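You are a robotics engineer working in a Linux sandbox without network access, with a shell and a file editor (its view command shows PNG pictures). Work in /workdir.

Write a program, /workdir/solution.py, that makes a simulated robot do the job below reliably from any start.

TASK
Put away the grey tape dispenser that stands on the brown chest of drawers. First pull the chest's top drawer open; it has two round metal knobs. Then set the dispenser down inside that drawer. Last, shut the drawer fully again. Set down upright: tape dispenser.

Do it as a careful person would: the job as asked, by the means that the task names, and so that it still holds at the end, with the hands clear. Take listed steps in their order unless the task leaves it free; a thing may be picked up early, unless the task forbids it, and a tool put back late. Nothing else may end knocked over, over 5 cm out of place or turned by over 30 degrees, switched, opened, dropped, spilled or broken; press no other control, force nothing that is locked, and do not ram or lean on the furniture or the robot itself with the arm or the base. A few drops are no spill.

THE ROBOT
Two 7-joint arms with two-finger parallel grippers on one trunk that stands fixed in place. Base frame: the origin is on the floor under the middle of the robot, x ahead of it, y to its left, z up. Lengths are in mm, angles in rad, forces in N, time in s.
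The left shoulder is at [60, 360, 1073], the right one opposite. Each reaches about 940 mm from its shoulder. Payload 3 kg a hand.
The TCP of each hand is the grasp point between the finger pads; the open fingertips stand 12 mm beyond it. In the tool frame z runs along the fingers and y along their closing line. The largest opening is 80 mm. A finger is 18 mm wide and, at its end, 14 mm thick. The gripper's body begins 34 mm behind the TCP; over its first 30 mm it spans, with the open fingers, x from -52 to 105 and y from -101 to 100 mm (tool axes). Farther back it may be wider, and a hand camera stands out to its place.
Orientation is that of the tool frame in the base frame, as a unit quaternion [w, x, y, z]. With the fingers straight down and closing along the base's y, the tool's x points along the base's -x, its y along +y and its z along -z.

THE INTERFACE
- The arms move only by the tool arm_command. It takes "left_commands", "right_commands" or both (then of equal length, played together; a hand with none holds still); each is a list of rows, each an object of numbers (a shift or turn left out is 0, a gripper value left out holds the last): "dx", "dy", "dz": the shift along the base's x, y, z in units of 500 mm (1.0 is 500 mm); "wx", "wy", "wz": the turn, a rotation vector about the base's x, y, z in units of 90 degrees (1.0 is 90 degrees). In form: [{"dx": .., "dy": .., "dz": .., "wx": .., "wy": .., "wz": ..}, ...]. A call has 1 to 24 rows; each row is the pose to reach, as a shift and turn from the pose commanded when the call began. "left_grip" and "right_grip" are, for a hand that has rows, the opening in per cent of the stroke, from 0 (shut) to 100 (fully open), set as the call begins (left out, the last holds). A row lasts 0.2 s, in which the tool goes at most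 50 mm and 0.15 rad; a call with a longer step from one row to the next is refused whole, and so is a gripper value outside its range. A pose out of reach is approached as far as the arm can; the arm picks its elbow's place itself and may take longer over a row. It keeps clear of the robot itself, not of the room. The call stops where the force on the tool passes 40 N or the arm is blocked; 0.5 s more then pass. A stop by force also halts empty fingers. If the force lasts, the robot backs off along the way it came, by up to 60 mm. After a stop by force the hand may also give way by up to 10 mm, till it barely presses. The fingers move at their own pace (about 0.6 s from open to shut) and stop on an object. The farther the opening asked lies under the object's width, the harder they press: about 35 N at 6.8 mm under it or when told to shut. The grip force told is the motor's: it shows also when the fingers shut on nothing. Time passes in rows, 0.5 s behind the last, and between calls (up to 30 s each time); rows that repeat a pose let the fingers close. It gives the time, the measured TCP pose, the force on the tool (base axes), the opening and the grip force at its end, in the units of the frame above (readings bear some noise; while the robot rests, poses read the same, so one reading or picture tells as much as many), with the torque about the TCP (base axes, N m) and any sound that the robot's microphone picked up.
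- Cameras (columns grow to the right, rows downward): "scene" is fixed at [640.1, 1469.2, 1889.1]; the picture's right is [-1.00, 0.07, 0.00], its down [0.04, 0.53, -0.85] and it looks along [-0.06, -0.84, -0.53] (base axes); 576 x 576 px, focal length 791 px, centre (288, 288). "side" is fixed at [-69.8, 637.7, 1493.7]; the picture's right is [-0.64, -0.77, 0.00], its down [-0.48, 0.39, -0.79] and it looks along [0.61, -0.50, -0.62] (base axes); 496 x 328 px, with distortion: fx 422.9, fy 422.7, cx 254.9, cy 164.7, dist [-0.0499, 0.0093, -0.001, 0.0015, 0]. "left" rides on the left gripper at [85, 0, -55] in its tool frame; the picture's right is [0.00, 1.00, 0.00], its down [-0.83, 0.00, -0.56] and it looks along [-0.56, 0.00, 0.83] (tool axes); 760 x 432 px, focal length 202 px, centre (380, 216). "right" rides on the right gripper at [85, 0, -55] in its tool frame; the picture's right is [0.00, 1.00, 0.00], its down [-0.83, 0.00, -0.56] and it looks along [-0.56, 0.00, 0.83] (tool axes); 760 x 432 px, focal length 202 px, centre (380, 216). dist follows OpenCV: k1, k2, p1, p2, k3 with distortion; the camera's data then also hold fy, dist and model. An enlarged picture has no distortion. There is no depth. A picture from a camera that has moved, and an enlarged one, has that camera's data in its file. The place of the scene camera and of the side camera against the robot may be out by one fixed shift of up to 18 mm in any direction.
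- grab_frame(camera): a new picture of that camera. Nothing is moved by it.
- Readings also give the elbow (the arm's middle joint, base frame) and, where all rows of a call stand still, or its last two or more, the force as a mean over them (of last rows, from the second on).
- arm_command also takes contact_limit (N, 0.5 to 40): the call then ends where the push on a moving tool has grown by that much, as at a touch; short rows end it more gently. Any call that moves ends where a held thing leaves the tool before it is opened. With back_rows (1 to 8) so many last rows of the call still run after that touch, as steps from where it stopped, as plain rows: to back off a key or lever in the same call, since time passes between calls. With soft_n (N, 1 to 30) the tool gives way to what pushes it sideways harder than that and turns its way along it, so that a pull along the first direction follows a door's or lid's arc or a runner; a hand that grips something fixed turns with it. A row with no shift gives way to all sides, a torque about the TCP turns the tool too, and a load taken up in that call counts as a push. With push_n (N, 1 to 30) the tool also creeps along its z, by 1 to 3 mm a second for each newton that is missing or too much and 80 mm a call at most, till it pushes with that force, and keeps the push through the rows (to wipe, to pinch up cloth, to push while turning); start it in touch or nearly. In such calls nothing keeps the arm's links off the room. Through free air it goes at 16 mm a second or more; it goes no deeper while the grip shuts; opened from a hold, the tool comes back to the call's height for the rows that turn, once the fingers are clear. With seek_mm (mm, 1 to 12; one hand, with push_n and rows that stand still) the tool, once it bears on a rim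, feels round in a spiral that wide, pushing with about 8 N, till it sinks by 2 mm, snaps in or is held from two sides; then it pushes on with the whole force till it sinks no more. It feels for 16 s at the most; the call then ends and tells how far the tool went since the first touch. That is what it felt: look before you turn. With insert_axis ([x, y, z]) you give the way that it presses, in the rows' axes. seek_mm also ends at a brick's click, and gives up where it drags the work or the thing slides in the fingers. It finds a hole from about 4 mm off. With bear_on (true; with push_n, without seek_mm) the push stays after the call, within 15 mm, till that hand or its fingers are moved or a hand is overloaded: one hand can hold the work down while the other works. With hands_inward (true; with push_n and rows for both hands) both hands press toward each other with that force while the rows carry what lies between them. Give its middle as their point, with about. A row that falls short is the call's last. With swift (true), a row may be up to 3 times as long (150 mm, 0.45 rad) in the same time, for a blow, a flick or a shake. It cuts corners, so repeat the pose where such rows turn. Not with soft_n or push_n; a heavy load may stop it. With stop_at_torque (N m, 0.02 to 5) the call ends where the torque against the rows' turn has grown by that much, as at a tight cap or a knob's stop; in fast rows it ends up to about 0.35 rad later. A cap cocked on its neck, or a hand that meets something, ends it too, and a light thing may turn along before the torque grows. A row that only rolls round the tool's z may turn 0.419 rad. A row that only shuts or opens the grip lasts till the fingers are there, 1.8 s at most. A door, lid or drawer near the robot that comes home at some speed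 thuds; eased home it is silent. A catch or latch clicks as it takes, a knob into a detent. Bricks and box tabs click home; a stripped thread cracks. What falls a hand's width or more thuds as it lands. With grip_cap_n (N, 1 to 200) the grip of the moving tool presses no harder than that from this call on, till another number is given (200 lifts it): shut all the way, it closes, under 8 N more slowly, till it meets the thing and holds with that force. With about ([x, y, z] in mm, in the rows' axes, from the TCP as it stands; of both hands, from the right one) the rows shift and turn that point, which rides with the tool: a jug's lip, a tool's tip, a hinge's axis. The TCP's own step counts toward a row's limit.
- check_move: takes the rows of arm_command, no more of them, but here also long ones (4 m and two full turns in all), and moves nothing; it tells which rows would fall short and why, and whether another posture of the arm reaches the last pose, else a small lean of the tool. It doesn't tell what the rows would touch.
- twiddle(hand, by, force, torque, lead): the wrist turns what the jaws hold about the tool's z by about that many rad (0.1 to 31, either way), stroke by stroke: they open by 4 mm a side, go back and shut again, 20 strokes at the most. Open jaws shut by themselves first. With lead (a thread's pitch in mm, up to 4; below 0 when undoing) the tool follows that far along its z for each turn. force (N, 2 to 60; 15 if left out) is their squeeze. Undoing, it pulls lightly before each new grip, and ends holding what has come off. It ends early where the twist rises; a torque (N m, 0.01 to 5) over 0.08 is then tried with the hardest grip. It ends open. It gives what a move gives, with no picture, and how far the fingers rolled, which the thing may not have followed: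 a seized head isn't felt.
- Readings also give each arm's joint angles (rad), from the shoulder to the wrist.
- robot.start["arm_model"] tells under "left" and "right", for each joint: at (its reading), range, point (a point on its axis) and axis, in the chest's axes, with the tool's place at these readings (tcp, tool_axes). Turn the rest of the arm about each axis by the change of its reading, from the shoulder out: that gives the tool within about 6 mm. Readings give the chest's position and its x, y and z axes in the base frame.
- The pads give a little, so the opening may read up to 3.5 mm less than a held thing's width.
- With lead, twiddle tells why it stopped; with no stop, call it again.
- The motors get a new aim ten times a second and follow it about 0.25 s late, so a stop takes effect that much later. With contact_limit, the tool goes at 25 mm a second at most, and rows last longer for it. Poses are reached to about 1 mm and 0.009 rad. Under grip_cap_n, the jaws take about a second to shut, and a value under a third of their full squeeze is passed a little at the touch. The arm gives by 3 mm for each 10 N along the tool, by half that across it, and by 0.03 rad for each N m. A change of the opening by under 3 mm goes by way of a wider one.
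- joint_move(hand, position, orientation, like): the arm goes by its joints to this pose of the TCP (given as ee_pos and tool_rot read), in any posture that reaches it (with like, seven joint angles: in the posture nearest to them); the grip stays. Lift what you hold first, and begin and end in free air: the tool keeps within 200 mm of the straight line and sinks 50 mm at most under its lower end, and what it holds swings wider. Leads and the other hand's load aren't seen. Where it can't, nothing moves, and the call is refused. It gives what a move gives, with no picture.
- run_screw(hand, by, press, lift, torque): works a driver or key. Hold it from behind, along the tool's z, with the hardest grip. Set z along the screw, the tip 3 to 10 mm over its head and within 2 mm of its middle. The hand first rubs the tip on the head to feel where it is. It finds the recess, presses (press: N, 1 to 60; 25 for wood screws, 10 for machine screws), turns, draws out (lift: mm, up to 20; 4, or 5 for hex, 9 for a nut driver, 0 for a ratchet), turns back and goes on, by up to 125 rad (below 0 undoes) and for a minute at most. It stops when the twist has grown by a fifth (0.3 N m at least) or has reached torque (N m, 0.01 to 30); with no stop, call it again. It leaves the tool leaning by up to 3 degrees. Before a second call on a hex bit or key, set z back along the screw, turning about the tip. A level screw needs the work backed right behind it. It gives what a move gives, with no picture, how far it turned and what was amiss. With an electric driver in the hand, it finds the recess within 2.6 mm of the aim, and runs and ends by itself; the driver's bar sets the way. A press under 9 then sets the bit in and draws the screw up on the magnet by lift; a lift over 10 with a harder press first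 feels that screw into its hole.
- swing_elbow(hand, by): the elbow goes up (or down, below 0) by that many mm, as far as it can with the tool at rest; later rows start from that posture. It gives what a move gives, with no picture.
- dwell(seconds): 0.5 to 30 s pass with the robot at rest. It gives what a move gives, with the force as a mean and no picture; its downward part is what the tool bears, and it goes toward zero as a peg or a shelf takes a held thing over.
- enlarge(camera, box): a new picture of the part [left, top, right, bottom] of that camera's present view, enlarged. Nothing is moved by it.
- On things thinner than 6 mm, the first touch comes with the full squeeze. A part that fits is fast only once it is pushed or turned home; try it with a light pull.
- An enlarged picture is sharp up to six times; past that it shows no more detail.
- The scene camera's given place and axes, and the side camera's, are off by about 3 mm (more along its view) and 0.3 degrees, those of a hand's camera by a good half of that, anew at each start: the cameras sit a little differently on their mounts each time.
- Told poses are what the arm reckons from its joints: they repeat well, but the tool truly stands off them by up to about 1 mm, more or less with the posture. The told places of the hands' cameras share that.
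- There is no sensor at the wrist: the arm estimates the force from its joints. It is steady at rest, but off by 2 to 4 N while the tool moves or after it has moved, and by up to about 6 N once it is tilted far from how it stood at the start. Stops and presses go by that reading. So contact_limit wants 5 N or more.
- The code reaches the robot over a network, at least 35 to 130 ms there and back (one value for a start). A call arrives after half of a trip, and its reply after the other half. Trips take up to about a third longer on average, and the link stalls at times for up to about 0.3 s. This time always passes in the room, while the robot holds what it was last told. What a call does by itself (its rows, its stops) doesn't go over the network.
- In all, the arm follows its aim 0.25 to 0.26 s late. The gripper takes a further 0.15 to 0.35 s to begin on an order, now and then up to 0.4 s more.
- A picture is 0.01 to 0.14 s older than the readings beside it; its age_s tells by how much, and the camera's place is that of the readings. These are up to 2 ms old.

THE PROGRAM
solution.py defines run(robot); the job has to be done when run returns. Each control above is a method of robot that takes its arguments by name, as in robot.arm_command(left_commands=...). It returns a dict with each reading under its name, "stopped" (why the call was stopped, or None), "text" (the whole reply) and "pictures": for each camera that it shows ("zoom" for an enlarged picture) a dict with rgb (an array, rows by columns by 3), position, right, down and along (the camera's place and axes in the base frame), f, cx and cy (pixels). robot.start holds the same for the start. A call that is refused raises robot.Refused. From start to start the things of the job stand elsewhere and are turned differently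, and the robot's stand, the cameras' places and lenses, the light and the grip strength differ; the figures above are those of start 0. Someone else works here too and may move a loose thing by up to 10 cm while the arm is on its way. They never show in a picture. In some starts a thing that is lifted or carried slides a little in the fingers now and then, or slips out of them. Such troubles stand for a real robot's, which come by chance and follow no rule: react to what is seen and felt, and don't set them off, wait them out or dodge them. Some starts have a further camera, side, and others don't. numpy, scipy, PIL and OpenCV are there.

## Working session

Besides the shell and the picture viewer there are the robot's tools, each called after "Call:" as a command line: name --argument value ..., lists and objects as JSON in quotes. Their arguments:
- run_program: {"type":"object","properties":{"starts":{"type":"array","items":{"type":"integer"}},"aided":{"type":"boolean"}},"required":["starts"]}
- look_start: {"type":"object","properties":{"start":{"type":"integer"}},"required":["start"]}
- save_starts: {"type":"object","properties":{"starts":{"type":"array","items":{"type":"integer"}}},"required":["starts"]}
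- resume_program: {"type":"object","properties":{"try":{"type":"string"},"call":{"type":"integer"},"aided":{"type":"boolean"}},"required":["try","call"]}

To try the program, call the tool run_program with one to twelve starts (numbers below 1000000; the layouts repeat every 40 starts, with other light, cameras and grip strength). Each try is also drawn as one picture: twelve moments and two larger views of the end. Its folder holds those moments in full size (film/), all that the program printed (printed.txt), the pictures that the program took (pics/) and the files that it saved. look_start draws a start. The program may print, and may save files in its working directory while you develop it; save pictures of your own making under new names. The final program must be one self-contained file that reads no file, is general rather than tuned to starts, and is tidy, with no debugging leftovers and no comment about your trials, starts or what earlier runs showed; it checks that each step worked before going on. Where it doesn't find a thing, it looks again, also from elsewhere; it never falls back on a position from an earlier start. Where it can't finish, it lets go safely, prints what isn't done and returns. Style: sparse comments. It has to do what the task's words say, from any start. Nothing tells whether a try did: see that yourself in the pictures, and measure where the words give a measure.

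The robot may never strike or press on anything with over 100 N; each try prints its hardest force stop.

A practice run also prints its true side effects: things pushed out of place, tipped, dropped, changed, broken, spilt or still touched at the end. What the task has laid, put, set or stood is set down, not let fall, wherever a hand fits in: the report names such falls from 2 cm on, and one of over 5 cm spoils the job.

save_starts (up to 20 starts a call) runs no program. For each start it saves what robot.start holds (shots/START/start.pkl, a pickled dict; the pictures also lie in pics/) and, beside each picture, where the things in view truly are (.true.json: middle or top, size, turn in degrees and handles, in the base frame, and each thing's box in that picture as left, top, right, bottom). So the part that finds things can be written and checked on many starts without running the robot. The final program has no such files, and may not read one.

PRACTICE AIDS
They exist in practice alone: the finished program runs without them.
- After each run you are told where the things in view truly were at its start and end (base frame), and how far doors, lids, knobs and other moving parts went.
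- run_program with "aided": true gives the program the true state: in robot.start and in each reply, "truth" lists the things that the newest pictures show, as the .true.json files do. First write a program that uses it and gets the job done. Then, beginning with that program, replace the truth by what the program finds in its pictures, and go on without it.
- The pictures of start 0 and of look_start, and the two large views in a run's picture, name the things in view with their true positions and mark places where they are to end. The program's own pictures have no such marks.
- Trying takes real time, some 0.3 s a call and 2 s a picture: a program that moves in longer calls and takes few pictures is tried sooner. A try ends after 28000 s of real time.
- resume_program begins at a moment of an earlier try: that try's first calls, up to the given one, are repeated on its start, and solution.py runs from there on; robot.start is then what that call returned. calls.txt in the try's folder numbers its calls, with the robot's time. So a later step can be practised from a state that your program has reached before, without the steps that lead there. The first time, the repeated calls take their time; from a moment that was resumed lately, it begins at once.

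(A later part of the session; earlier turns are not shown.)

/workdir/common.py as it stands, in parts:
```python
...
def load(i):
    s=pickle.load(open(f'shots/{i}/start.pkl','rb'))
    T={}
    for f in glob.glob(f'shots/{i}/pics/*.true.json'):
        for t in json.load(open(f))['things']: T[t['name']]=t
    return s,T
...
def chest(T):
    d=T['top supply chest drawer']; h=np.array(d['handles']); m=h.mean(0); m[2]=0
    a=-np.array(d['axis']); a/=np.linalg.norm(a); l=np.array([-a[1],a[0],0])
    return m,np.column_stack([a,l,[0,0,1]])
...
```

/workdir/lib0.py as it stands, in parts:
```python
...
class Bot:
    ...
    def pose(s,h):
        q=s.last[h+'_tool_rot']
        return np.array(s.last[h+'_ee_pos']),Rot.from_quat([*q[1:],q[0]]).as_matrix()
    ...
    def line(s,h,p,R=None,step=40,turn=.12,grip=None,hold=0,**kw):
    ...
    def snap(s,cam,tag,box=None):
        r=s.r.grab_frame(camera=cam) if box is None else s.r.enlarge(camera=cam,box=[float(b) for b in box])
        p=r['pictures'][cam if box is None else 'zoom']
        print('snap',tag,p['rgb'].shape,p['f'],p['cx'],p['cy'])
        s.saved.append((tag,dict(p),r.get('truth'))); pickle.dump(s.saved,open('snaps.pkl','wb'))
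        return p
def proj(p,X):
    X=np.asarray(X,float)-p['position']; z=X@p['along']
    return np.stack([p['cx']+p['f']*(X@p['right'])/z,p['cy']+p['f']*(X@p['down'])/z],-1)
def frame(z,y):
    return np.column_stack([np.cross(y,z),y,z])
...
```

View /tmp/a.png

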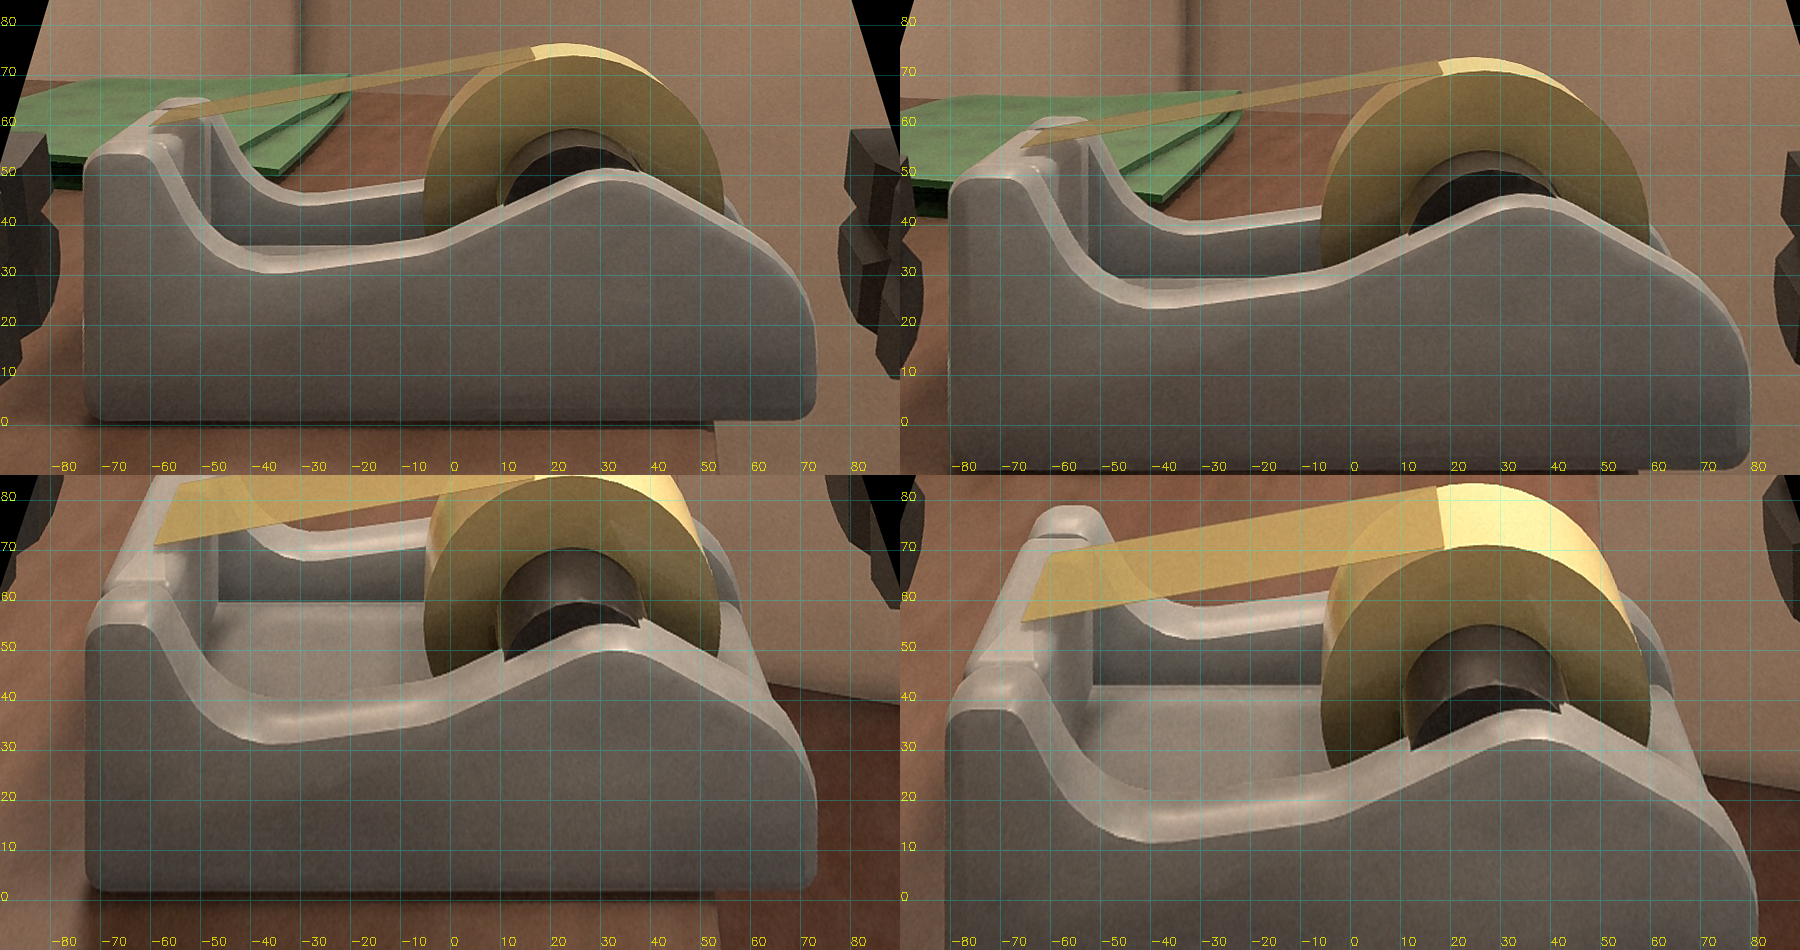

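```bash
cd /workdir; cat > kin0.py <<'E'
import numpy as np
from scipy.spatial.transform import Rotation as Rot
UP=np.array([0,0,1.])
class Arm:
    def __init__(s,start,hand):
        m=start['arm_model'][hand]; o=np.array(start['chest position'])
        s.hand=hand; s.side=1 if hand=='left' else -1
        s.at=np.array(m['at']); s.lo,s.hi=np.array(m['range']).T
        s.point=np.array(m['point'])+o; s.axis=np.array(m['axis']); s.axis/=np.linalg.norm(s.axis,axis=1)[:,None]
        s.tcp=np.array(m['tcp'])+o; s.tool=Rot.from_matrix(np.array(m['tool_axes']).T).as_matrix()
        s.K=np.array([np.cross(np.eye(3),a) for a in s.axis])
    def fk(s,q):
        n=len(q); R=np.tile(np.eye(3),(n,1,1)); t=np.zeros((n,3)); P=[];A=[]
        for j in range(7):
            p=R@s.point[j]+t; P.append(p); A.append(R@s.axis[j])
            d=(q[:,j]-s.at[j])[:,None,None]
            R=R@(np.eye(3)+np.sin(d)*s.K[j]+(1-np.cos(d))*(s.K[j]@s.K[j]))
            t=p-R@s.point[j]
        return R@s.tcp+t,R@s.tool,np.stack(P,1),np.stack(A,1)
    def ik(s,q,p,R,iters=30,w=np.ones(7)):
        q=q.copy()
        for i in range(iters+1):
            p0,R0,P,A=s.fk(q)
            e=np.concatenate([(p-p0)/300,Rot.from_matrix(R@R0.transpose(0,2,1)).as_rotvec()],1)
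            err=np.linalg.norm(e,axis=1)
            if i==iters: break
            J=np.concatenate([np.cross(A,p0[:,None]-P)/300,A],2)*w[:,None]
            e*=np.minimum(1,.4/(err+1e-9))[:,None]
            dq=(J@np.linalg.solve(J.transpose(0,2,1)@J+2e-3*np.eye(6),e[...,None]))[...,0]*w
            q=np.clip(q+dq,s.lo,s.hi)
        return q,err
E
python3 - <<'E'
from common import *
from kin0 import *
import re
# compare logged joint paths against a minimum-norm tracker
for run,st in (('003_start8',8),('004_start34',34)):
    s,T=load(st); arm=Arm(s,'right'); print(arm.K[0])
    Q=[s['right_joint angles']]
    for l in open(f'runs/{run}/printed.txt').read().split('\n')[1:]:
        m=re.match(r'line.* q (\[.*?\])',l)
        if m: Q.append(eval(m.group(1)))
    Q=np.array(Q[:1]+Q[2:]); p,R,P,A=arm.fk(Q)
    for k in range(min(len(Q)-1,9)):
        q=Q[k:k+1]; w=Rot.from_matrix(R[k+1]@R[k].T).as_rotvec()
        for f in np.linspace(0,1,21)[1:]:
            q,e=arm.ik(q,p[k]+(p[k+1]-p[k])*f,(Rot.from_rotvec(w*f).as_matrix()@R[k])[None],4)
        print(p[k+1].round(),(Q[k+1]-q[0]).round(2),'elbow diff',(P[k+1,3]-arm.fk(q)[2][0,3]).round(),e.round(3))
print()
for i in range(40):
    s,T=load(i); t=T['tape dispenser']; c=np.array(t['centre']); y=np.radians(t['yaw']); e=np.array([np.cos(y),np.sin(y),0]); n=np.cross(UP,e)
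    out=f'{i:2d} '
    for h,sy in (('L',360),('R',-360)):
        d=c-[60,sy,916]; out+=f'{h} {np.linalg.norm(d):4.0f} roll-away {d@e/np.linalg.norm(d):5.2f} | '
    for k in ('mug','hole punch'):
        if k in T: d=np.array(T[k]['centre'])-c; out+=f'{k} {d@e:5.0f} {d@n:5.0f} | '
    print(out)
E
```

```text
[[ 0. -1.  0.]
 [ 1.  0.  0.]
 [ 0.  0.  0.]]
[ 794.  -97. 1064.] [ 0.    0.02 -0.   -0.03 -0.    0.02 -0.  ] elbow diff [ 2.  1. -6.] [0.001]
[ 504. -251. 1068.] [ 0.  0. -0.  0. -0. -0.  0.] elbow diff [ 0. -0.  0.] [0.]
[ 505. -250.  879.] [ 0. -0. -0. -0. -0. -0.  0.] elbow diff [-0.  0.  0.] [0.]
[ 589. -250.  808.] [-0.01  0.01  0.01  0.   -0.    0.01 -0.01] elbow diff [-1. -4. -3.] [0.005]
[ 635. -251.  769.] [-0.11  0.16  0.08  0.02 -0.02  0.08 -0.16] elbow diff [-14. -35. -43.] [0.]
[ 538. -251.  769.] [-0.08  0.12  0.02  0.01 -0.03  0.04 -0.12] elbow diff [-15. -22. -37.] [0.]
[ 451. -250.  770.] [ 0.02 -0.04  0.   -0.   -0.01 -0.01  0.04] elbow diff [ 5.  8. 11.] [0.027]
[ 399. -248.  792.] [-0.  0. -0.  0. -0.  0. -0.] elbow diff [-1. -1. -1.] [0.]
[ 400. -246.  794.] [-0.  0. -0.  0. -0.  0. -0.] elbow diff [-0. -0. -0.] [0.]
[[ 0. -1.  0.]
 [ 1.  0.  0.]
 [ 0.  0.  0.]]
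[ 583.  -14. 1033.] [ 0.14 -0.   -0.15  0.    0.05 -0.   -0.03] elbow diff [-6.  9.  0.] [0.]
[578.   6. 956.] [ 0.15  0.02 -0.17  0.    0.09 -0.01 -0.01] elbow diff [-12.  15.  -2.] [0.048]
[ 604. -132. 1036.] [-0.02 -0.    0.02  0.   -0.   -0.    0.  ] elbow diff [ 0. -1.  0.] [0.]
[ 606. -132.  967.] [-0.01 -0.    0.01  0.   -0.   -0.    0.  ] elbow diff [ 0. -1.  0.] [0.]
[ 605. -132.  923.] [-0. -0.  0.  0. -0. -0.  0.] elbow diff [ 0. -0.  0.] [0.]
[ 605. -132.  937.] [-0. -0.  0.  0. -0. -0.  0.] elbow diff [ 0. -0.  0.] [0.]
[ 605. -132.  923.] [ 0.05  0.   -0.05 -0.    0.02  0.   -0.01] elbow diff [-2.  4. -0.] [0.]
[ 604. -132.  967.] [-0.01 -0.    0.01  0.   -0.   -0.    0.  ] elbow diff [ 0. -0.  0.] [0.]
[ 584. -136.  968.] [-0. -0.  0.  0. -0. -0.  0.] elbow diff [ 0. -0.  0.] [0.]

 0 L  838 roll-away -0.03 | R  732 roll-away  0.79 | mug   205   196 | hole punch   199   -14 | 
 1 L  927 roll-away -0.84 | R  880 roll-away -0.17 | mug   229    49 | hole punch   158  -149 | 
 2 L  867 roll-away  1.00 | R  719 roll-away  0.66 | mug  -163   244 | hole punch    48   237 | 
 3 L  846 roll-away  0.76 | R  703 roll-away  0.97 | mug   -71   428 | hole punch    96   299 | 
 4 L  877 roll-away -0.47 | R  912 roll-away -0.97 | mug    31  -376 | hole punch  -149  -268 | 
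 5 L  901 roll-away -0.88 | R 1053 roll-away -0.97 | mug   246  -263 | 
 6 L  825 roll-away  1.00 | R  887 roll-away  0.61 | mug  -145   118 | 
 7 L  591 roll-away  0.01 | R 1135 roll-away  0.56 | mug   136   258 | hole punch   229    69 | 
 8 L  907 roll-away -0.90 | R  854 roll-away -0.93 | mug    72  -241 | 
 9 L  807 roll-away  1.00 | R  869 roll-away  0.66 | mug  -188    57 | hole punch    -4   159 | 
10 L  839 roll-away  0.32 | R  746 roll-away  0.95 | mug   211   244 | 
11 L  990 roll-away -0.85 | R  887 roll-away -0.98 | mug    91  -257 | 
12 L  841 roll-away -0.35 | R  871 roll-away -0.94 | mug   -87  -165 | hole punch  -256   -39 | 
13 L  925 roll-away -0.72 | R  915 roll-away -1.00 | mug   110  -271 | 
14 L 1091 roll-away  0.82 | R  684 roll-away  0.26 | mug  -167   -23 | 
15 L  885 roll-away  0.99 | R  854 roll-away  0.75 | mug  -238   196 | hole punch   -54   299 | 
16 L  822 roll-away  0.98 | R  801 roll-away  0.76 | mug  -258   208 | hole punch   -70   301 | 
17 L  926 roll-away  0.89 | R  788 roll-away  0.24 | 
18 L  853 roll-away -0.36 | R  860 roll-away  0.47 | mug   133   149 | hole punch   181   -56 | 
19 L  600 roll-away -0.72 | R 1054 roll-away -0.09 | mug   294   104 | hole punch   269  -105 | 
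20 L  911 roll-away -0.70 | R  841 roll-away -1.00 | mug    63  -354 | hole punch   -70  -191 | 
21 L  562 roll-away  0.59 | R 1068 roll-away  0.97 | mug   -18   170 | hole punch   179    95 | 
22 L  939 roll-away  0.85 | R  829 roll-away  0.96 | mug  -169   255 | hole punch     4   135 | 
23 L  463 roll-away -0.37 | R 1027 roll-away -0.86 | mug   -28  -119 | hole punch  -185    22 | 
24 L  865 roll-away  0.99 | R  794 roll-away  0.75 | mug  -189   194 | hole punch    15   144 | 
25 L  918 roll-away -0.95 | R  910 roll-away -0.88 | mug   348  -147 | hole punch   146  -207 | 
26 L  975 roll-away -0.97 | R  891 roll-away -0.52 | mug   258  -140 | 
27 L  827 roll-away  0.17 | R  965 roll-away  0.83 | mug    74   142 | 
28 L  875 roll-away -0.81 | R  792 roll-away -0.06 | mug   261     4 | 
29 L  832 roll-away  0.86 | R  726 roll-away  0.07 | mug  -296    82 | 
30 L  930 roll-away -0.61 | R  803 roll-away -1.00 | mug   -36  -434 | hole punch  -161  -264 | 
31 L  862 roll-away -0.97 | R  894 roll-away -0.83 | mug   140  -126 | hole punch   -61  -188 | 
32 L  972 roll-away  0.86 | R  877 roll-away  0.97 | mug  -151   332 | 
33 L  905 roll-away  0.33 | R  756 roll-away -0.52 | mug  -265  -128 | hole punch  -201    72 | 
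34 L  734 roll-away -0.60 | R  591 roll-away -0.98 | mug  -161  -347 | hole punch  -308  -196 | 
35 L  860 roll-away  0.74 | R  842 roll-away -0.05 | mug  -327   -59 | hole punch  -289   148 | 
36 L  828 roll-away  0.70 | R  864 roll-away  1.00 | mug   -54   224 | hole punch   151   177 | 
37 L  888 roll-away -0.77 | R  855 roll-away -0.99 | mug    58  -229 | hole punch  -153  -218 | 
38 L  926 roll-away -0.96 | R  866 roll-away -0.86 | mug   264  -225 | hole punch    68  -306 | 
39 L  792 roll-away -0.12 | R  827 roll-away  0.72 | mug   100   157 | hole punch   196   -30 | 
```

```bash
cd /workdir; cp lib0.py solution.py; cat >> solution.py <<'E'
def run(robot):
    b=Bot(robot); h='left'
    sc=robot.start['pictures']['scene']
    p,R=b.pose(h)
    p=np.array([480,30,1050.])
    for k in range(2):
        d=p+UP*70-sc['position']; d/=np.linalg.norm(d)
        up=UP-d*(d@UP); up/=np.linalg.norm(up)
        R=frame(-up,-d) if k==0 else frame(-up,np.cross(-up,d))
        b.line(h,p,R)
        pic=b.snap('scene','s'); u,v=proj(pic,p+up*90); s=pic['f']*170/600
        b.snap('scene','z',[max(u-s,0),max(v-s,0),min(u+s,576),min(v+s,576)])
        print(b.last['text'])
        b.saved.append(('pose',b.pose(h),None)); pickle.dump(b.saved,open('snaps.pkl','wb'))
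E
```

```text
(no output)
```

Call:
run_program --starts '[17]' --aided true

```text
start 17: the program ran to its end; ended at 6 s after 6 calls; force stops 0; side effects: none; picture: runs/005_start17/film.png
truly, at the start (base frame, mm): top supply chest drawer middle [805.0, -250.0, 749.0], slid to 0.0 (shut 0.0, open 343.0); tape dispenser middle [823.0, -165.0, 916.0], turned -62.0 degrees; folded cleaning cloth middle [877.0, -520.0, 890.0], turned -90.0 degrees
truly, at the end (base frame, mm): top supply chest drawer middle [805.0, -250.0, 749.0], slid to 0.0 (shut 0.0, open 343.0); tape dispenser middle [823.0, -165.0, 916.0], turned -62.0 degrees; folded cleaning cloth middle [877.0, -520.0, 890.0], turned -90.0 degrees; mug middle [843.0, 70.0, 927.0], turned -160.0 degrees
truly, parts that move: top supply chest drawer slides from 0 (shut) to 343 (open) mm: 0 at the start, 0 to 0 on the way, 0 at the end
line 2.9s 1.8 [479.9, 30.0, 1050.3] F [1.0, -2.0, 0.3] M [0.03, 0.09, 0.23] open 80.2 0.1 q [0.602, 0.307, 0.243, 1.716, -0.436, 1.689, 1.037] None []
snap s (576, 576, 3) 560.9 288.0 288.0
snap z (576, 576, 3) 1016.6 287.5 343.1
clock: 1.8
left_ee_pos: [479.9, 30.0, 1050.3]
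left_tool_rot: [-0.016, -0.051, 0.945, 0.323]
left_force: [1.0, -2.0, 0.3]
left_moment: [0.03, 0.09, 0.23]
left_opening: 80.2
left_finger_force: 0.1
left_joint angles: [0.602, 0.307, 0.243, 1.716, -0.436, 1.689, 1.037]
left_elbow: [190.1, 246.0, 1350.0]
right_ee_pos: [547.9, -419.0, 1075.5]
right_tool_rot: [0.0, 0.0, 1.0, 0.0]
right_force: [-0.3, -0.2, 0.3]
right_moment: [0.05, -0.09, 0.0]
right_opening: 80.2
right_finger_force: 0.2
right_joint angles: [-0.126, -0.169, 0.005, 2.251, 0.0, 1.059, -0.12]
right_elbow: [87.9, -363.0, 1397.9]
left joints allow a turn about the tool's z of: [5.061, -1.047]
chest position: [0.0, 0.1, 1073.0]
chest axes: [[1.0, 0.0, 0.0001], [0.0, 1.0, -0.0001], [-0.0001, 0.0001, 1.0]]
line 4.7s 5.7 [480.6, 30.6, 1050.5] F [2.1, -1.5, -0.7] M [0.2, -0.04, 0.2] open 80.2 0.1 q [1.874, 0.782, -1.367, 1.74, 0.215, 1.607, 2.066] None []
snap s (576, 576, 3) 560.9 288.0 288.0
snap z (576, 576, 3) 1016.6 287.5 343.1
clock: 5.7
left_ee_pos: [480.6, 30.6, 1050.5]
left_tool_rot: [-0.213, 0.703, -0.636, -0.237]
left_force: [2.1, -1.5, -0.7]
left_moment: [0.2, -0.04, 0.2]
left_opening: 80.2
left_finger_force: 0.1
left_joint angles: [1.874, 0.782, -1.367, 1.74, 0.215, 1.607, 2.066]
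left_elbow: [67.0, 112.0, 1284.9]
right_ee_pos: [548.1, -419.0, 1075.4]
right_tool_rot: [0.0, 0.0, 1.0, 0.0]
right_force: [0.6, -0.8, 0.1]
right_moment: [0.01, -0.06, -0.05]
right_opening: 80.2
right_finger_force: 0.0
right_joint angles: [-0.126, -0.168, 0.005, 2.25, 0.002, 1.059, -0.12]
right_elbow: [87.9, -363.0, 1397.9]
left joints allow a turn about the tool's z of: [6.109, -0.524]
chest position: [0.2, 0.2, 1073.0]
chest axes: [[1.0, 0.0, -0.0001], [0.0, 1.0, -0.0002], [0.0001, 0.0002, 1.0]]
```

```bash
cd /workdir; python3 - <<'E'
from common import *
import cv2
from PIL import Image
S=pickle.load(open('runs/005_start17/snaps.pkl','rb')); ims=[]
for k in range(2):
    pic=S[3*k+1][1]; p,R=S[3*k+2][1]
    xs=np.arange(-140,140,1/3); zs=np.arange(-260,40,1/3)
    X=p+xs[None,:,None]*R[:,k]+zs[:,None,None]*R[:,2]
    uv,d=proj(pic,X)
    im=cv2.remap(pic['rgb'],(uv[...,0]-.5).astype('f4'),(uv[...,1]-.5).astype('f4'),cv2.INTER_CUBIC)
    im=(255*(im/255)**.7).astype('u1')
    g=im.copy()
    for x in range(-140,140,20): cv2.line(g,((x+140)*3,0),((x+140)*3,900),(0,255,255),1); cv2.putText(im,str(x),((x+140)*3,890),0,.4,(255,255,0))
    for z in range(-260,40,20): cv2.line(g,(0,(z+260)*3),(900,(z+260)*3),(0,255,255),1); cv2.putText(im,str(z),(0,(z+260)*3),0,.4,(255,255,0))
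    ims.append(cv2.addWeighted(im,.75,g,.25,0))
Image.fromarray(np.hstack(ims)).save('/tmp/a.png')
E
```

```text
(no output)
```

View /tmp/a.png

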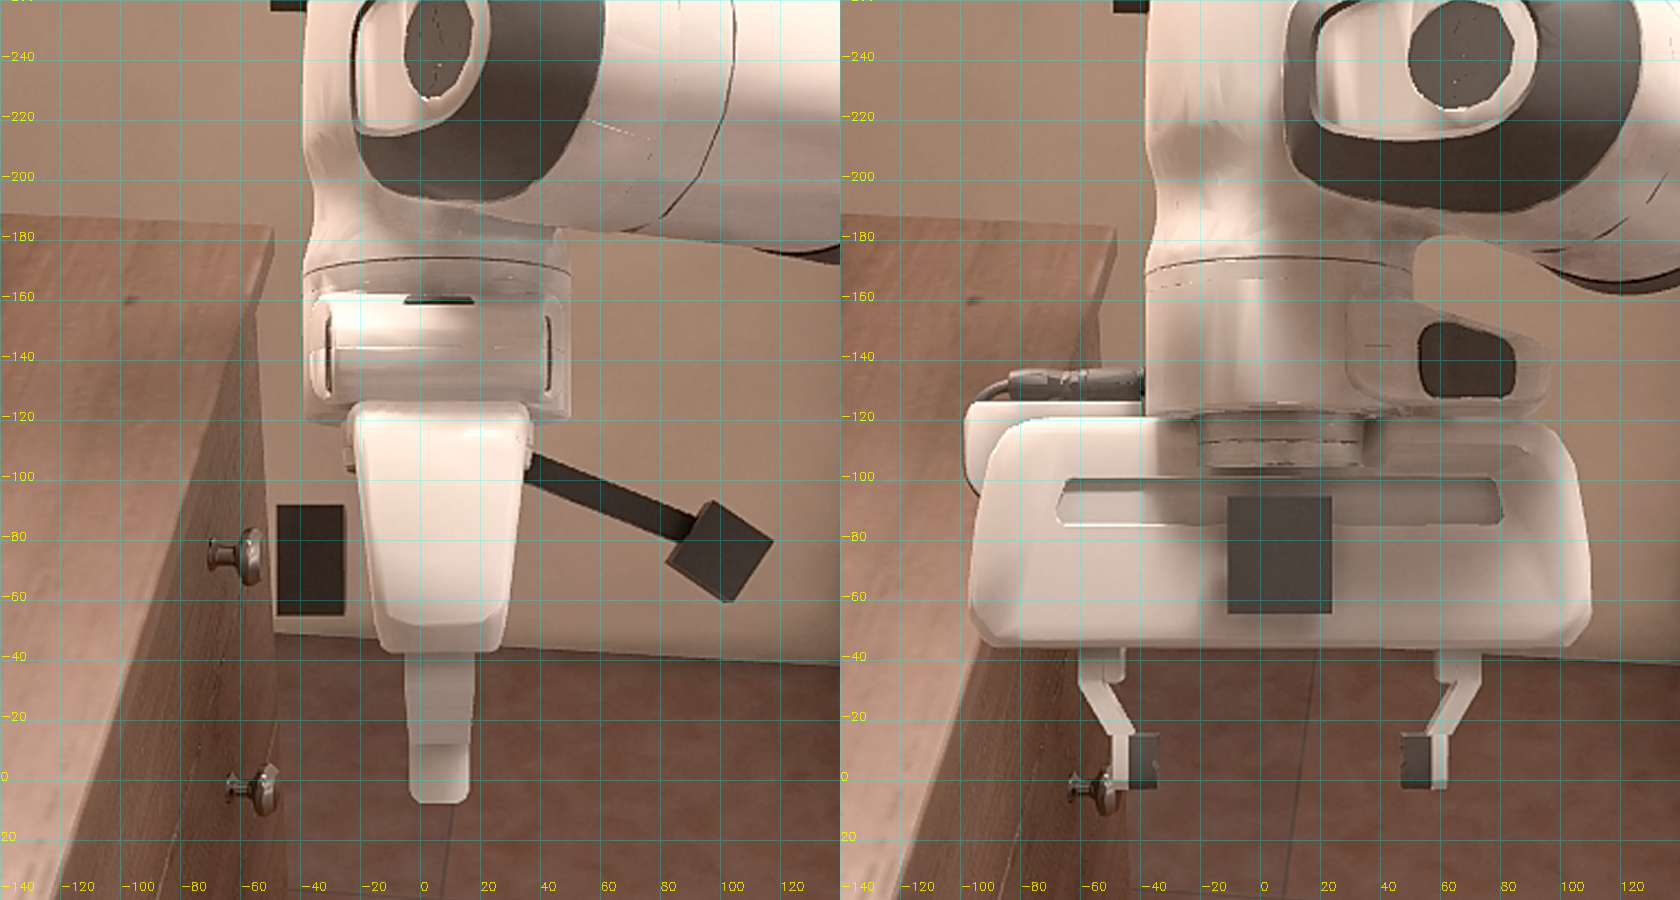

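```bash
cd /workdir; mkdir -p src; cat > src/a_model.py <<'E'
"""Put the tape dispenser away in the chest's top drawer and shut the drawer again."""
import itertools

import cv2
import numpy as np
from scipy import ndimage, optimize
from scipy.spatial.transform import Rotation

UP = np.array([0.0, 0.0, 1.0])
HANDS = ("left", "right")

# The chest, in its own frame: x into it from the knobs' rims, y to the left, z from the floor.
TOP_Z, TOP_FRONT, TOP_BACK, TOP_HALF = 880.0, 14.0, 449.0, 395.0
KNOB_Y, KNOB_Z, KNOB_RADIUS, KNOB_PITCH = 201.0, 769.0, 17.5, 183.0
FACE_X, FRONT_TOP = 23.0, 855.0
INSIDE_X, INSIDE_BACK, INSIDE_HALF, FLOOR_Z = 58.0, 405.0, 335.0, 715.0
LONGEST_PULL, SHORTEST_PULL = 300.0, 240.0

# The dispenser, in its own frame: x from the cutter to the roll, z up from its foot.
HALF_LENGTH, HALF_WIDTH = 75.0, 29.0
WALL = np.array([(-75, 0), (75, 0), (75, 18), (69, 30), (55, 39), (33, 50), (0, 36), (-36, 30),
                 (-50, 36), (-60, 54), (-75, 54)], float)
ROLL_AT, ROLL_RADIUS, TAPE_HALF, CUTTER = np.array([26.5, 39.0]), 32.5, 9.5, np.array([-66.0, 56.0])

PAD = 3.0
CAMERA_AT, CAMERA_ALONG = np.array([85.0, 0.0, -55.0]), np.array([-0.56, 0.0, 0.83])


class Failure(Exception):
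    pass


def unit(v):
    return v / np.linalg.norm(v, axis=-1, keepdims=True)


def turn(axis, degrees):
    return Rotation.from_rotvec(np.radians(degrees) * np.asarray(axis, float)).as_matrix()


def rotvec(matrix):
    return Rotation.from_matrix(matrix).as_rotvec()


class Pose:
    def __init__(self, p, R):
        self.p, self.R = np.array(p, float), np.array(R, float)

    def __matmul__(self, other):
        return Pose(self.p + self.R @ other.p, self.R @ other.R)

    def __add__(self, shift):
        return Pose(self.p + shift, self.R)

    def inverse(self):
        return Pose(-self.R.T @ self.p, self.R.T)

    def place(self, points):
        return np.asarray(points, float) @ self.R.T + self.p

    def local(self, points):
        return (np.asarray(points, float) - self.p) @ self.R

    def back(self, mm):
        return self + -mm * self.R[:, 2]

    def toward(self, other, part):
        R = Rotation.from_rotvec(part * rotvec(other.R @ self.R.T)).as_matrix() @ self.R
        return Pose(self.p + part * (other.p - self.p), R)

    def gap(self, other):
        return np.linalg.norm(other.p - self.p), np.linalg.norm(rotvec(other.R @ self.R.T))

    @property
    def heading(self):
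        return np.degrees(np.arctan2(self.R[1, 0], self.R[0, 0]))


def leaning(degrees, camera_ahead=False):
    """Tool axes with the fingers pointing down and so far toward +x, closing along y."""
    return turn([0, 1, 0], 180 - degrees) @ turn(UP, 180 * camera_ahead)


def hand_spheres(opening):
    spheres = [(0, y, z, r) for y in np.linspace(-82, 82, 9) for z, r in ((-54, 21), (-92, 28))]
    spheres += [(-50, y, z, 5) for y in (-14, 14) for z in (-50, -80)]
    spheres += [(94, 0, -67, 20), (60, 0, -85, 12), (0, 60, -130, 34), (0, -60, -130, 34)]
    spheres += [(0, 0, z, 46) for z in (-140, -175, -210, -250)]
    spheres += [(0, s * (opening / 2 + y), z, r) for s in (-1, 1) for y, z, r in ((6, 3, 10), (15, -22, 12))]
    return np.array(spheres, float)


class Arm:
    """Kinematics of one arm, for many postures at once."""

    def __init__(self, start, hand):
        model, origin = start["arm_model"][hand], np.array(start["chest position"])
        self.side = 1 if hand == "left" else -1
        self.at = np.array(model["at"])
        self.low, self.high = np.array(model["range"]).T
        self.point, self.axis = np.array(model["point"]) + origin, unit(np.array(model["axis"]))
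        self.cross = [np.cross(np.eye(3), a) for a in self.axis]
        self.tcp = np.array(model["tcp"]) + origin
        self.tool = Rotation.from_matrix(np.array(model["tool_axes"]).T).as_matrix()
        self.shoulder = self.point[0]

    def forward(self, q):
        R, t, points, axes = np.tile(np.eye(3), (len(q), 1, 1)), np.zeros((len(q), 3)), [], []
        for j, K in enumerate(self.cross):
            points.append(R @ self.point[j] + t)
            axes.append(R @ self.axis[j])
            d = (q[:, j] - self.at[j])[:, None, None]
            R = R @ (np.eye(3) + np.sin(d) * K + (1 - np.cos(d)) * (K @ K))
            t = points[-1] - R @ self.point[j]
        return R @ self.tcp + t, R @ self.tool, np.stack(points, 1), np.stack(axes, 1)

    def solve(self, q, p, R, rounds):
        for left in range(rounds, -1, -1):
            p0, R0, points, axes = self.forward(q)
            error = np.hstack([(p - p0) / 300, rotvec(R @ R0.transpose(0, 2, 1))])
            size = np.linalg.norm(error, axis=1)
            if not left:
                return q, size
            J = np.concatenate([np.cross(axes, p0[:, None] - points) / 300, axes], 2)
            error *= np.minimum(1, 0.4 / (size + 1e-9))[:, None]
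            step = J @ np.linalg.solve(J.transpose(0, 2, 1) @ J + 1e-3 * np.eye(6), error[..., None])
            q = np.clip(q + step[..., 0], self.low, self.high)

    def postures(self, poses, swings=(0.0,)):
        """Postures that reach the poses, and for each the index of its pose."""
        seeds = np.array([(-0.7 * s, 0.4, s, 1.7, roll, 1.0, spin) for s in swings
                          for roll in (-1.6, 0, 1.6) for spin in (-2.4, -0.8, 0.8)])
        index = np.repeat(np.arange(len(poses)), len(seeds))
        p, R = np.array([t.p for t in poses])[index], np.array([t.R for t in poses])[index]
        q, reach = np.tile(seeds, (len(poses), 1)), p - 207 * R[:, :, 2] - self.shoulder
        q[:, 0] -= self.side * np.arctan2(reach[:, 1], reach[:, 0])
        q, error = self.solve(q, p, R, 25)
        good = (error < 3e-3) & (self.slack(q) > 0)
        q, index = q[good], index[good]
        _, first = np.unique(np.column_stack([index, np.round(q / 0.3)]), axis=0, return_index=True)
        return q[first], index[first]

    def slack(self, q):
        """Room, in rad, to the joints' ends, a stretched elbow and a straight wrist."""
        ends = np.minimum(q - self.low, self.high - q).min(1) - 0.08
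        return np.minimum.reduce([ends, q[:, 3] - 0.62, np.abs(q[:, 5]) - 0.2])

    def spheres(self, q, tool_spheres):
        """Centres and radii of the tool's spheres, then of the wrist's, forearm's and elbow's."""
        p, R, points, axes = self.forward(q)
        wrist, elbow, inward = points[:, 5], points[:, 3], -self.side * axes[:, 5]
        forearm = axes[:, 4] * np.sum(axes[:, 4] * (elbow - wrist), 1, keepdims=True)
        links = [(wrist - 15 * inward, 55), (wrist + 75 * inward, 52), (wrist + 0.3 * forearm + 65 * inward, 45),
                 (wrist + 0.55 * forearm, 62), (wrist + 0.8 * forearm, 62), (elbow + 45 * axes[:, 3], 68),
                 (elbow - 45 * axes[:, 3], 68), (points[:, 2] + 0.35 * (points[:, 1] - points[:, 2]), 68)]
        tool = p[:, None] + tool_spheres[:, :3] @ R.transpose(0, 2, 1)
        centres = np.concatenate([tool, np.stack([c for c, _ in links], 1)], 1)
        return centres, np.append(tool_spheres[:, 3], [r for _, r in links])


def box_distance(points, low, high):
    d = np.maximum(np.array(low) - points, points - np.array(high))
    return np.linalg.norm(np.maximum(d, 0), axis=-1) + np.minimum(d.max(-1), 0)


def post_distance(points, x, y, radius, top):
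    side, over = np.hypot(points[..., 0] - x, points[..., 1] - y) - radius, points[..., 2] - top
    return np.hypot(np.maximum(side, 0), np.maximum(over, 0)) + np.minimum(np.maximum(side, over), 0)
E
cat > study1.py <<'E'
from common import load, chest
exec(open('src/a_model.py').read())
import time,sys
def clear(arm,other,oq,C,q,pull):
    c,r=arm.spheres(q,hand_spheres(50)); L=C.local(c)
    d={}
    d['chest']=np.minimum(box_distance(L,(FACE_X-pull,-395,0),(455,395,FRONT_TOP)),box_distance(L,(14,-395,855),(455,395,880)))-r
    d['beam']=box_distance(c,(-150,-510,680),(150,510,740))-r
    d['own']=(np.minimum(post_distance(c,*arm.shoulder[:2],80,1100),np.linalg.norm(c-arm.shoulder,axis=-1)-125)-r)[:,:-5]
    d['obase']=np.minimum(post_distance(c,*other.shoulder[:2],80,1100),np.linalg.norm(c-other.shoulder,axis=-1)-125)-r
    oc,orr=other.spheres(oq,hand_spheres(80))
    d['other']=(np.linalg.norm(c[:,:,None]-oc[0,::2],axis=-1)-orr[::2]).min(2)-r
    d['shelf']=box_distance(L,(-1500,-1100,0),(-490,-672,2000))-r
    return {k:v.min(1) for k,v in d.items()}
seen=set()
for i in range(40):
    s,T=load(i); m,Cm=chest(T); C=Pose(m,Cm)
    key=tuple((m/5).round())
    if key in seen: continue
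    seen.add(key); t0=time.time()
    arms={h:Arm(s,h) for h in HANDS}; res=[]
    for h in HANDS:
        arm=arms[h]; other=arms['left' if h=='right' else 'right']
        oq,_=other.solve(np.array([other.at]),np.array([[330,490*other.side,1250]]),leaning(0)[None],30)
        cands=[(ky,tilt,roll) for ky in (1,-1) for tilt in (38,45,55) for roll in (-40,-20,0,20,40)]
        G=[C@Pose([0,ky*KNOB_Y,KNOB_Z],turn([1,0,0],roll)@leaning(tilt)).back(PAD) for ky,tilt,roll in cands]
        q,idx=arm.postures(G,(-.8,0,.8))
        if not len(q): continue
        p=np.array([g.p for g in G])[idx]; R=np.array([g.R for g in G])[idx]
        q0=q.copy(); worst={}; sl=arm.slack(q); pullok=np.zeros(len(q)); alive=np.ones(len(q),bool); el=np.full(len(q),1e9); best=None
        for pull in range(0,301,20):
            q,e=arm.solve(q,p-pull*C.R[:,0],R,3)
            d=clear(arm,other,oq,C,q,pull); sk=arm.slack(q)
            alive&=(e<3e-3)&(sk>0.05)&(d['chest']>4)&(d['beam']>12)&(np.minimum.reduce([d['own'],d['obase'],d['other'],d['shelf']])>30)
            pullok[alive]=pull; sl=np.where(alive,np.minimum(sl,sk),sl); el=np.where(alive,np.minimum(el,arm.forward(q)[2][:,3,2]),el)
            for k in d: worst[k]=np.where(alive,np.minimum(worst.get(k,d[k]),d[k]),worst.get(k,d[k]))
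        for j in range(len(q)):
            res.append((pullok[j]+200*min(sl[j],.4)+.1*min(el[j],1400)-.3*abs(cands[idx[j]][2]),h,cands[idx[j]],pullok[j],sl[j].round(2),el[j].round(),{k:int(v[j]) for k,v in worst.items()},q0[j].round(1)))
    res.sort(key=lambda r:-r[0])
    print(i,m[:2],round(C.heading),'%.1fs'%(time.time()-t0))
    print('    ',*res[0][1:])
    r=[r for r in res if r[2][2]==0]
    if r[0] is not res[0]: print('    ',*r[0][1:])
E
python3 study1.py
```

```text
0 [535. -50.] 0 0.6s
     left (-1, 55, -40) 240.0 0.49 1173.0 {'chest': 12, 'beam': 13, 'own': 252, 'obase': 50, 'other': 344, 'shelf': 447} [ 0.8  1.   0.3  1.5 -2.3  0.7 -3. ]
     left (1, 38, 0) 240.0 0.08 1307.0 {'chest': 10, 'beam': 18, 'own': 37, 'obase': 355, 'other': 490, 'shelf': 785} [ 0.6  0.5 -0.2  2.2 -2.4  0.3 -3.5]
1 [ 767. -152.] 45 0.7s
     left (1, 38, -40) 300.0 0.51 1206.0 {'chest': 11, 'beam': 109, 'own': 260, 'obase': 66, 'other': 327, 'shelf': 832} [ 0.5  0.8  0.2  1.8 -2.   0.7 -2.9]
     right (-1, 55, 0) 300.0 0.33 1083.0 {'chest': 13, 'beam': 336, 'own': 368, 'obase': 542, 'other': 655, 'shelf': 376} [ 0.1  1.3 -0.1  0.9  1.5  0.7 -1.9]
2 [ 585. -100.] 0 0.5s
     right (1, 38, -40) 280.0 0.42 1162.0 {'chest': 11, 'beam': 26, 'own': 263, 'obase': 32, 'other': 246, 'shelf': 484} [ 1.3  1.1 -0.5  1.5 -0.6  0.9  1.2]
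     left (1, 55, 0) 280.0 0.2 1284.0 {'chest': 12, 'beam': 23, 'own': 50, 'obase': 300, 'other': 428, 'shelf': 773} [ 0.7  0.6 -0.2  2.2 -2.4  0.6 -3.4]
4 [696.5 -11. ] 45 0.7s
     left (1, 45, -20) 300.0 0.42 1283.0 {'chest': 12, 'beam': 69, 'own': 170, 'obase': 92, 'other': 355, 'shelf': 800} [ 0.7  0.6 -0.2  2.2 -1.7  0.6 -3.1]
     right (-1, 55, 0) 300.0 0.49 1134.0 {'chest': 12, 'beam': 327, 'own': 272, 'obase': 413, 'other': 521, 'shelf': 376} [ 0.6  1.2 -0.5  1.3  2.1  0.7 -2. ]
6 [767. -11.] 45 0.6s
     left (1, 45, -40) 300.0 0.49 1271.0 {'chest': 12, 'beam': 102, 'own': 193, 'obase': 149, 'other': 372, 'shelf': 828} [ 0.6  0.7 -0.1  2.1 -2.2  0.7 -2.6]
     left (1, 38, 0) 300.0 0.27 1108.0 {'chest': 10, 'beam': 107, 'own': 317, 'obase': 103, 'other': 321, 'shelf': 773} [ 1.6  1.3 -1.   2.   0.9  0.5  1. ]
7 [550. 485.] 90 0.4s
     left (-1, 38, -40) 300.0 0.51 1184.0 {'chest': 11, 'beam': 385, 'own': 282, 'obase': 499, 'other': 583, 'shelf': 442} [-0.3  0.8  0.2  1.7 -1.9  0.7 -3. ]
     left (1, 55, 0) 300.0 0.21 1303.0 {'chest': 12, 'beam': 111, 'own': 44, 'obase': 300, 'other': 473, 'shelf': 770} [ 0.1  0.4 -0.1  2.7 -1.5  0.9 -3.2]
8 [635. -50.] 0 0.6s
     right (1, 38, -20) 300.0 0.34 1122.0 {'chest': 9, 'beam': 52, 'own': 278, 'obase': 47, 'other': 232, 'shelf': 442} [ 1.3  1.2 -0.7  1.3 -0.1  0.6  1.1]
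     left (1, 55, 0) 300.0 0.13 1273.0 {'chest': 12, 'beam': 53, 'own': 41, 'obase': 351, 'other': 461, 'shelf': 770} [ 0.6  0.7 -0.2  2.1 -2.6  0.5 -3.3]
9 [ 802.5 -117. ] 45 0.5s
     left (1, 45, -40) 300.0 0.42 1215.0 {'chest': 12, 'beam': 134, 'own': 265, 'obase': 94, 'other': 325, 'shelf': 828} [ 0.7  0.8 -0.2  1.8 -1.8  0.6 -2.9]
     left (1, 38, 0) 300.0 0.27 1107.0 {'chest': 10, 'beam': 136, 'own': 373, 'obase': 66, 'other': 259, 'shelf': 773} [ 1.5  1.3 -1.   1.7  0.5  0.6  1.3]
11 [ 585. -200.] 0 0.5s
     right (1, 38, -40) 300.0 0.4 1190.0 {'chest': 11, 'beam': 12, 'own': 185, 'obase': 113, 'other': 256, 'shelf': 561} [ 1.5  1.  -0.8  1.8 -0.6  0.6  1.2]
     left (1, 55, 0) 280.0 0.05 1219.0 {'chest': 12, 'beam': 23, 'own': 110, 'obase': 216, 'other': 353, 'shelf': 773} [ 1.3  0.9 -0.7  1.9 -2.   0.3 -3.3]
12 [838.  -81.5] 45 0.5s
     right (1, 45, 20) 300.0 0.46 1171.0 {'chest': 12, 'beam': 227, 'own': 192, 'obase': 306, 'other': 408, 'shelf': 754} [ 1.   1.  -0.5  1.5  2.   0.7 -1.5]
     left (1, 38, 0) 300.0 0.33 1109.0 {'chest': 10, 'beam': 154, 'own': 373, 'obase': 93, 'other': 279, 'shelf': 773} [ 1.4  1.3 -1.   1.6  0.5  0.6  1.3]
14 [ 535. -550.] 0 0.4s
     right (-1, 55, 0) 300.0 0.48 1269.0 {'chest': 12, 'beam': 151, 'own': 196, 'obase': 634, 'other': 760, 'shelf': 375} [-0.8  0.7  0.   2.   2.   0.7 -2.7]
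15 [767. -81.] 45 0.6s
     left (1, 38, -40) 300.0 0.49 1243.0 {'chest': 11, 'beam': 109, 'own': 224, 'obase': 115, 'other': 362, 'shelf': 832} [ 0.3  0.7  0.2  2.  -2.2  0.7 -2.8]
     left (1, 38, 0) 300.0 0.27 1132.0 {'chest': 10, 'beam': 119, 'own': 336, 'obase': 69, 'other': 278, 'shelf': 773} [ 1.5  1.2 -1.   1.9  0.5  0.5  1.3]
16 [ 732. -117.] 45 0.6s
     left (1, 38, -40) 300.0 0.41 1242.0 {'chest': 11, 'beam': 80, 'own': 226, 'obase': 67, 'other': 333, 'shelf': 832} [ 0.7  0.7 -0.1  2.  -2.   0.6 -2.7]
     right (-1, 55, 0) 300.0 0.39 1129.0 {'chest': 13, 'beam': 360, 'own': 329, 'obase': 524, 'other': 625, 'shelf': 376} [ 0.1  1.1 -0.1  1.2  1.7  0.6 -2.1]
17 [ 635. -250.] 0 0.5s
     left (1, 38, 40) 300.0 0.51 1151.0 {'chest': 11, 'beam': 52, 'own': 231, 'obase': 92, 'other': 298, 'shelf': 699} [ 1.3  1.1 -0.7  1.5 -0.5  0.7  1.1]
     right (1, 45, 0) 300.0 0.07 1178.0 {'chest': 12, 'beam': 50, 'own': 116, 'obase': 193, 'other': 367, 'shelf': 626} [ 1.3  1.1 -0.8  2.1 -0.  -0.3  1. ]
19 [650. 435.] 90 0.4s
     left (1, 55, -20) 300.0 0.4 1274.0 {'chest': 12, 'beam': 181, 'own': 96, 'obase': 302, 'other': 432, 'shelf': 794} [ 0.3  0.5 -0.2  2.6 -1.5  0.9 -2.9]
     left (1, 55, 0) 300.0 0.23 1220.0 {'chest': 12, 'beam': 204, 'own': 118, 'obase': 318, 'other': 457, 'shelf': 770} [-0.5  0.6  0.6  2.5 -1.5  1.3 -3.3]
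23 [600. 435.] 90 0.5s
     left (1, 55, 0) 300.0 0.31 1244.0 {'chest': 12, 'beam': 157, 'own': 83, 'obase': 293, 'other': 447, 'shelf': 770} [-0.4  0.5  0.5  2.6 -1.5  1.2 -3.3]
32 [585.   0.] 0 0.6s
     left (-1, 55, -40) 280.0 0.4 1182.0 {'chest': 12, 'beam': 23, 'own': 221, 'obase': 90, 'other': 358, 'shelf': 434} [ 0.8  1.   0.1  1.5 -2.4  0.6 -2.9]
     right (1, 38, 0) 280.0 0.2 1069.0 {'chest': 10, 'beam': 26, 'own': 334, 'obase': 39, 'other': 278, 'shelf': 382} [ 1.7  1.4 -1.   1.4  0.9  0.4  0.7]
36 [732. -46.] 45 0.6s
     left (1, 38, -40) 300.0 0.41 1274.0 {'chest': 11, 'beam': 80, 'own': 190, 'obase': 124, 'other': 364, 'shelf': 832} [ 0.6  0.6 -0.1  2.1 -2.2  0.6 -2.6]
     right (-1, 55, 0) 300.0 0.4 1105.0 {'chest': 13, 'beam': 330, 'own': 308, 'obase': 442, 'other': 549, 'shelf': 376} [ 0.5  1.2 -0.5  1.2  2.   0.7 -1.9]
```

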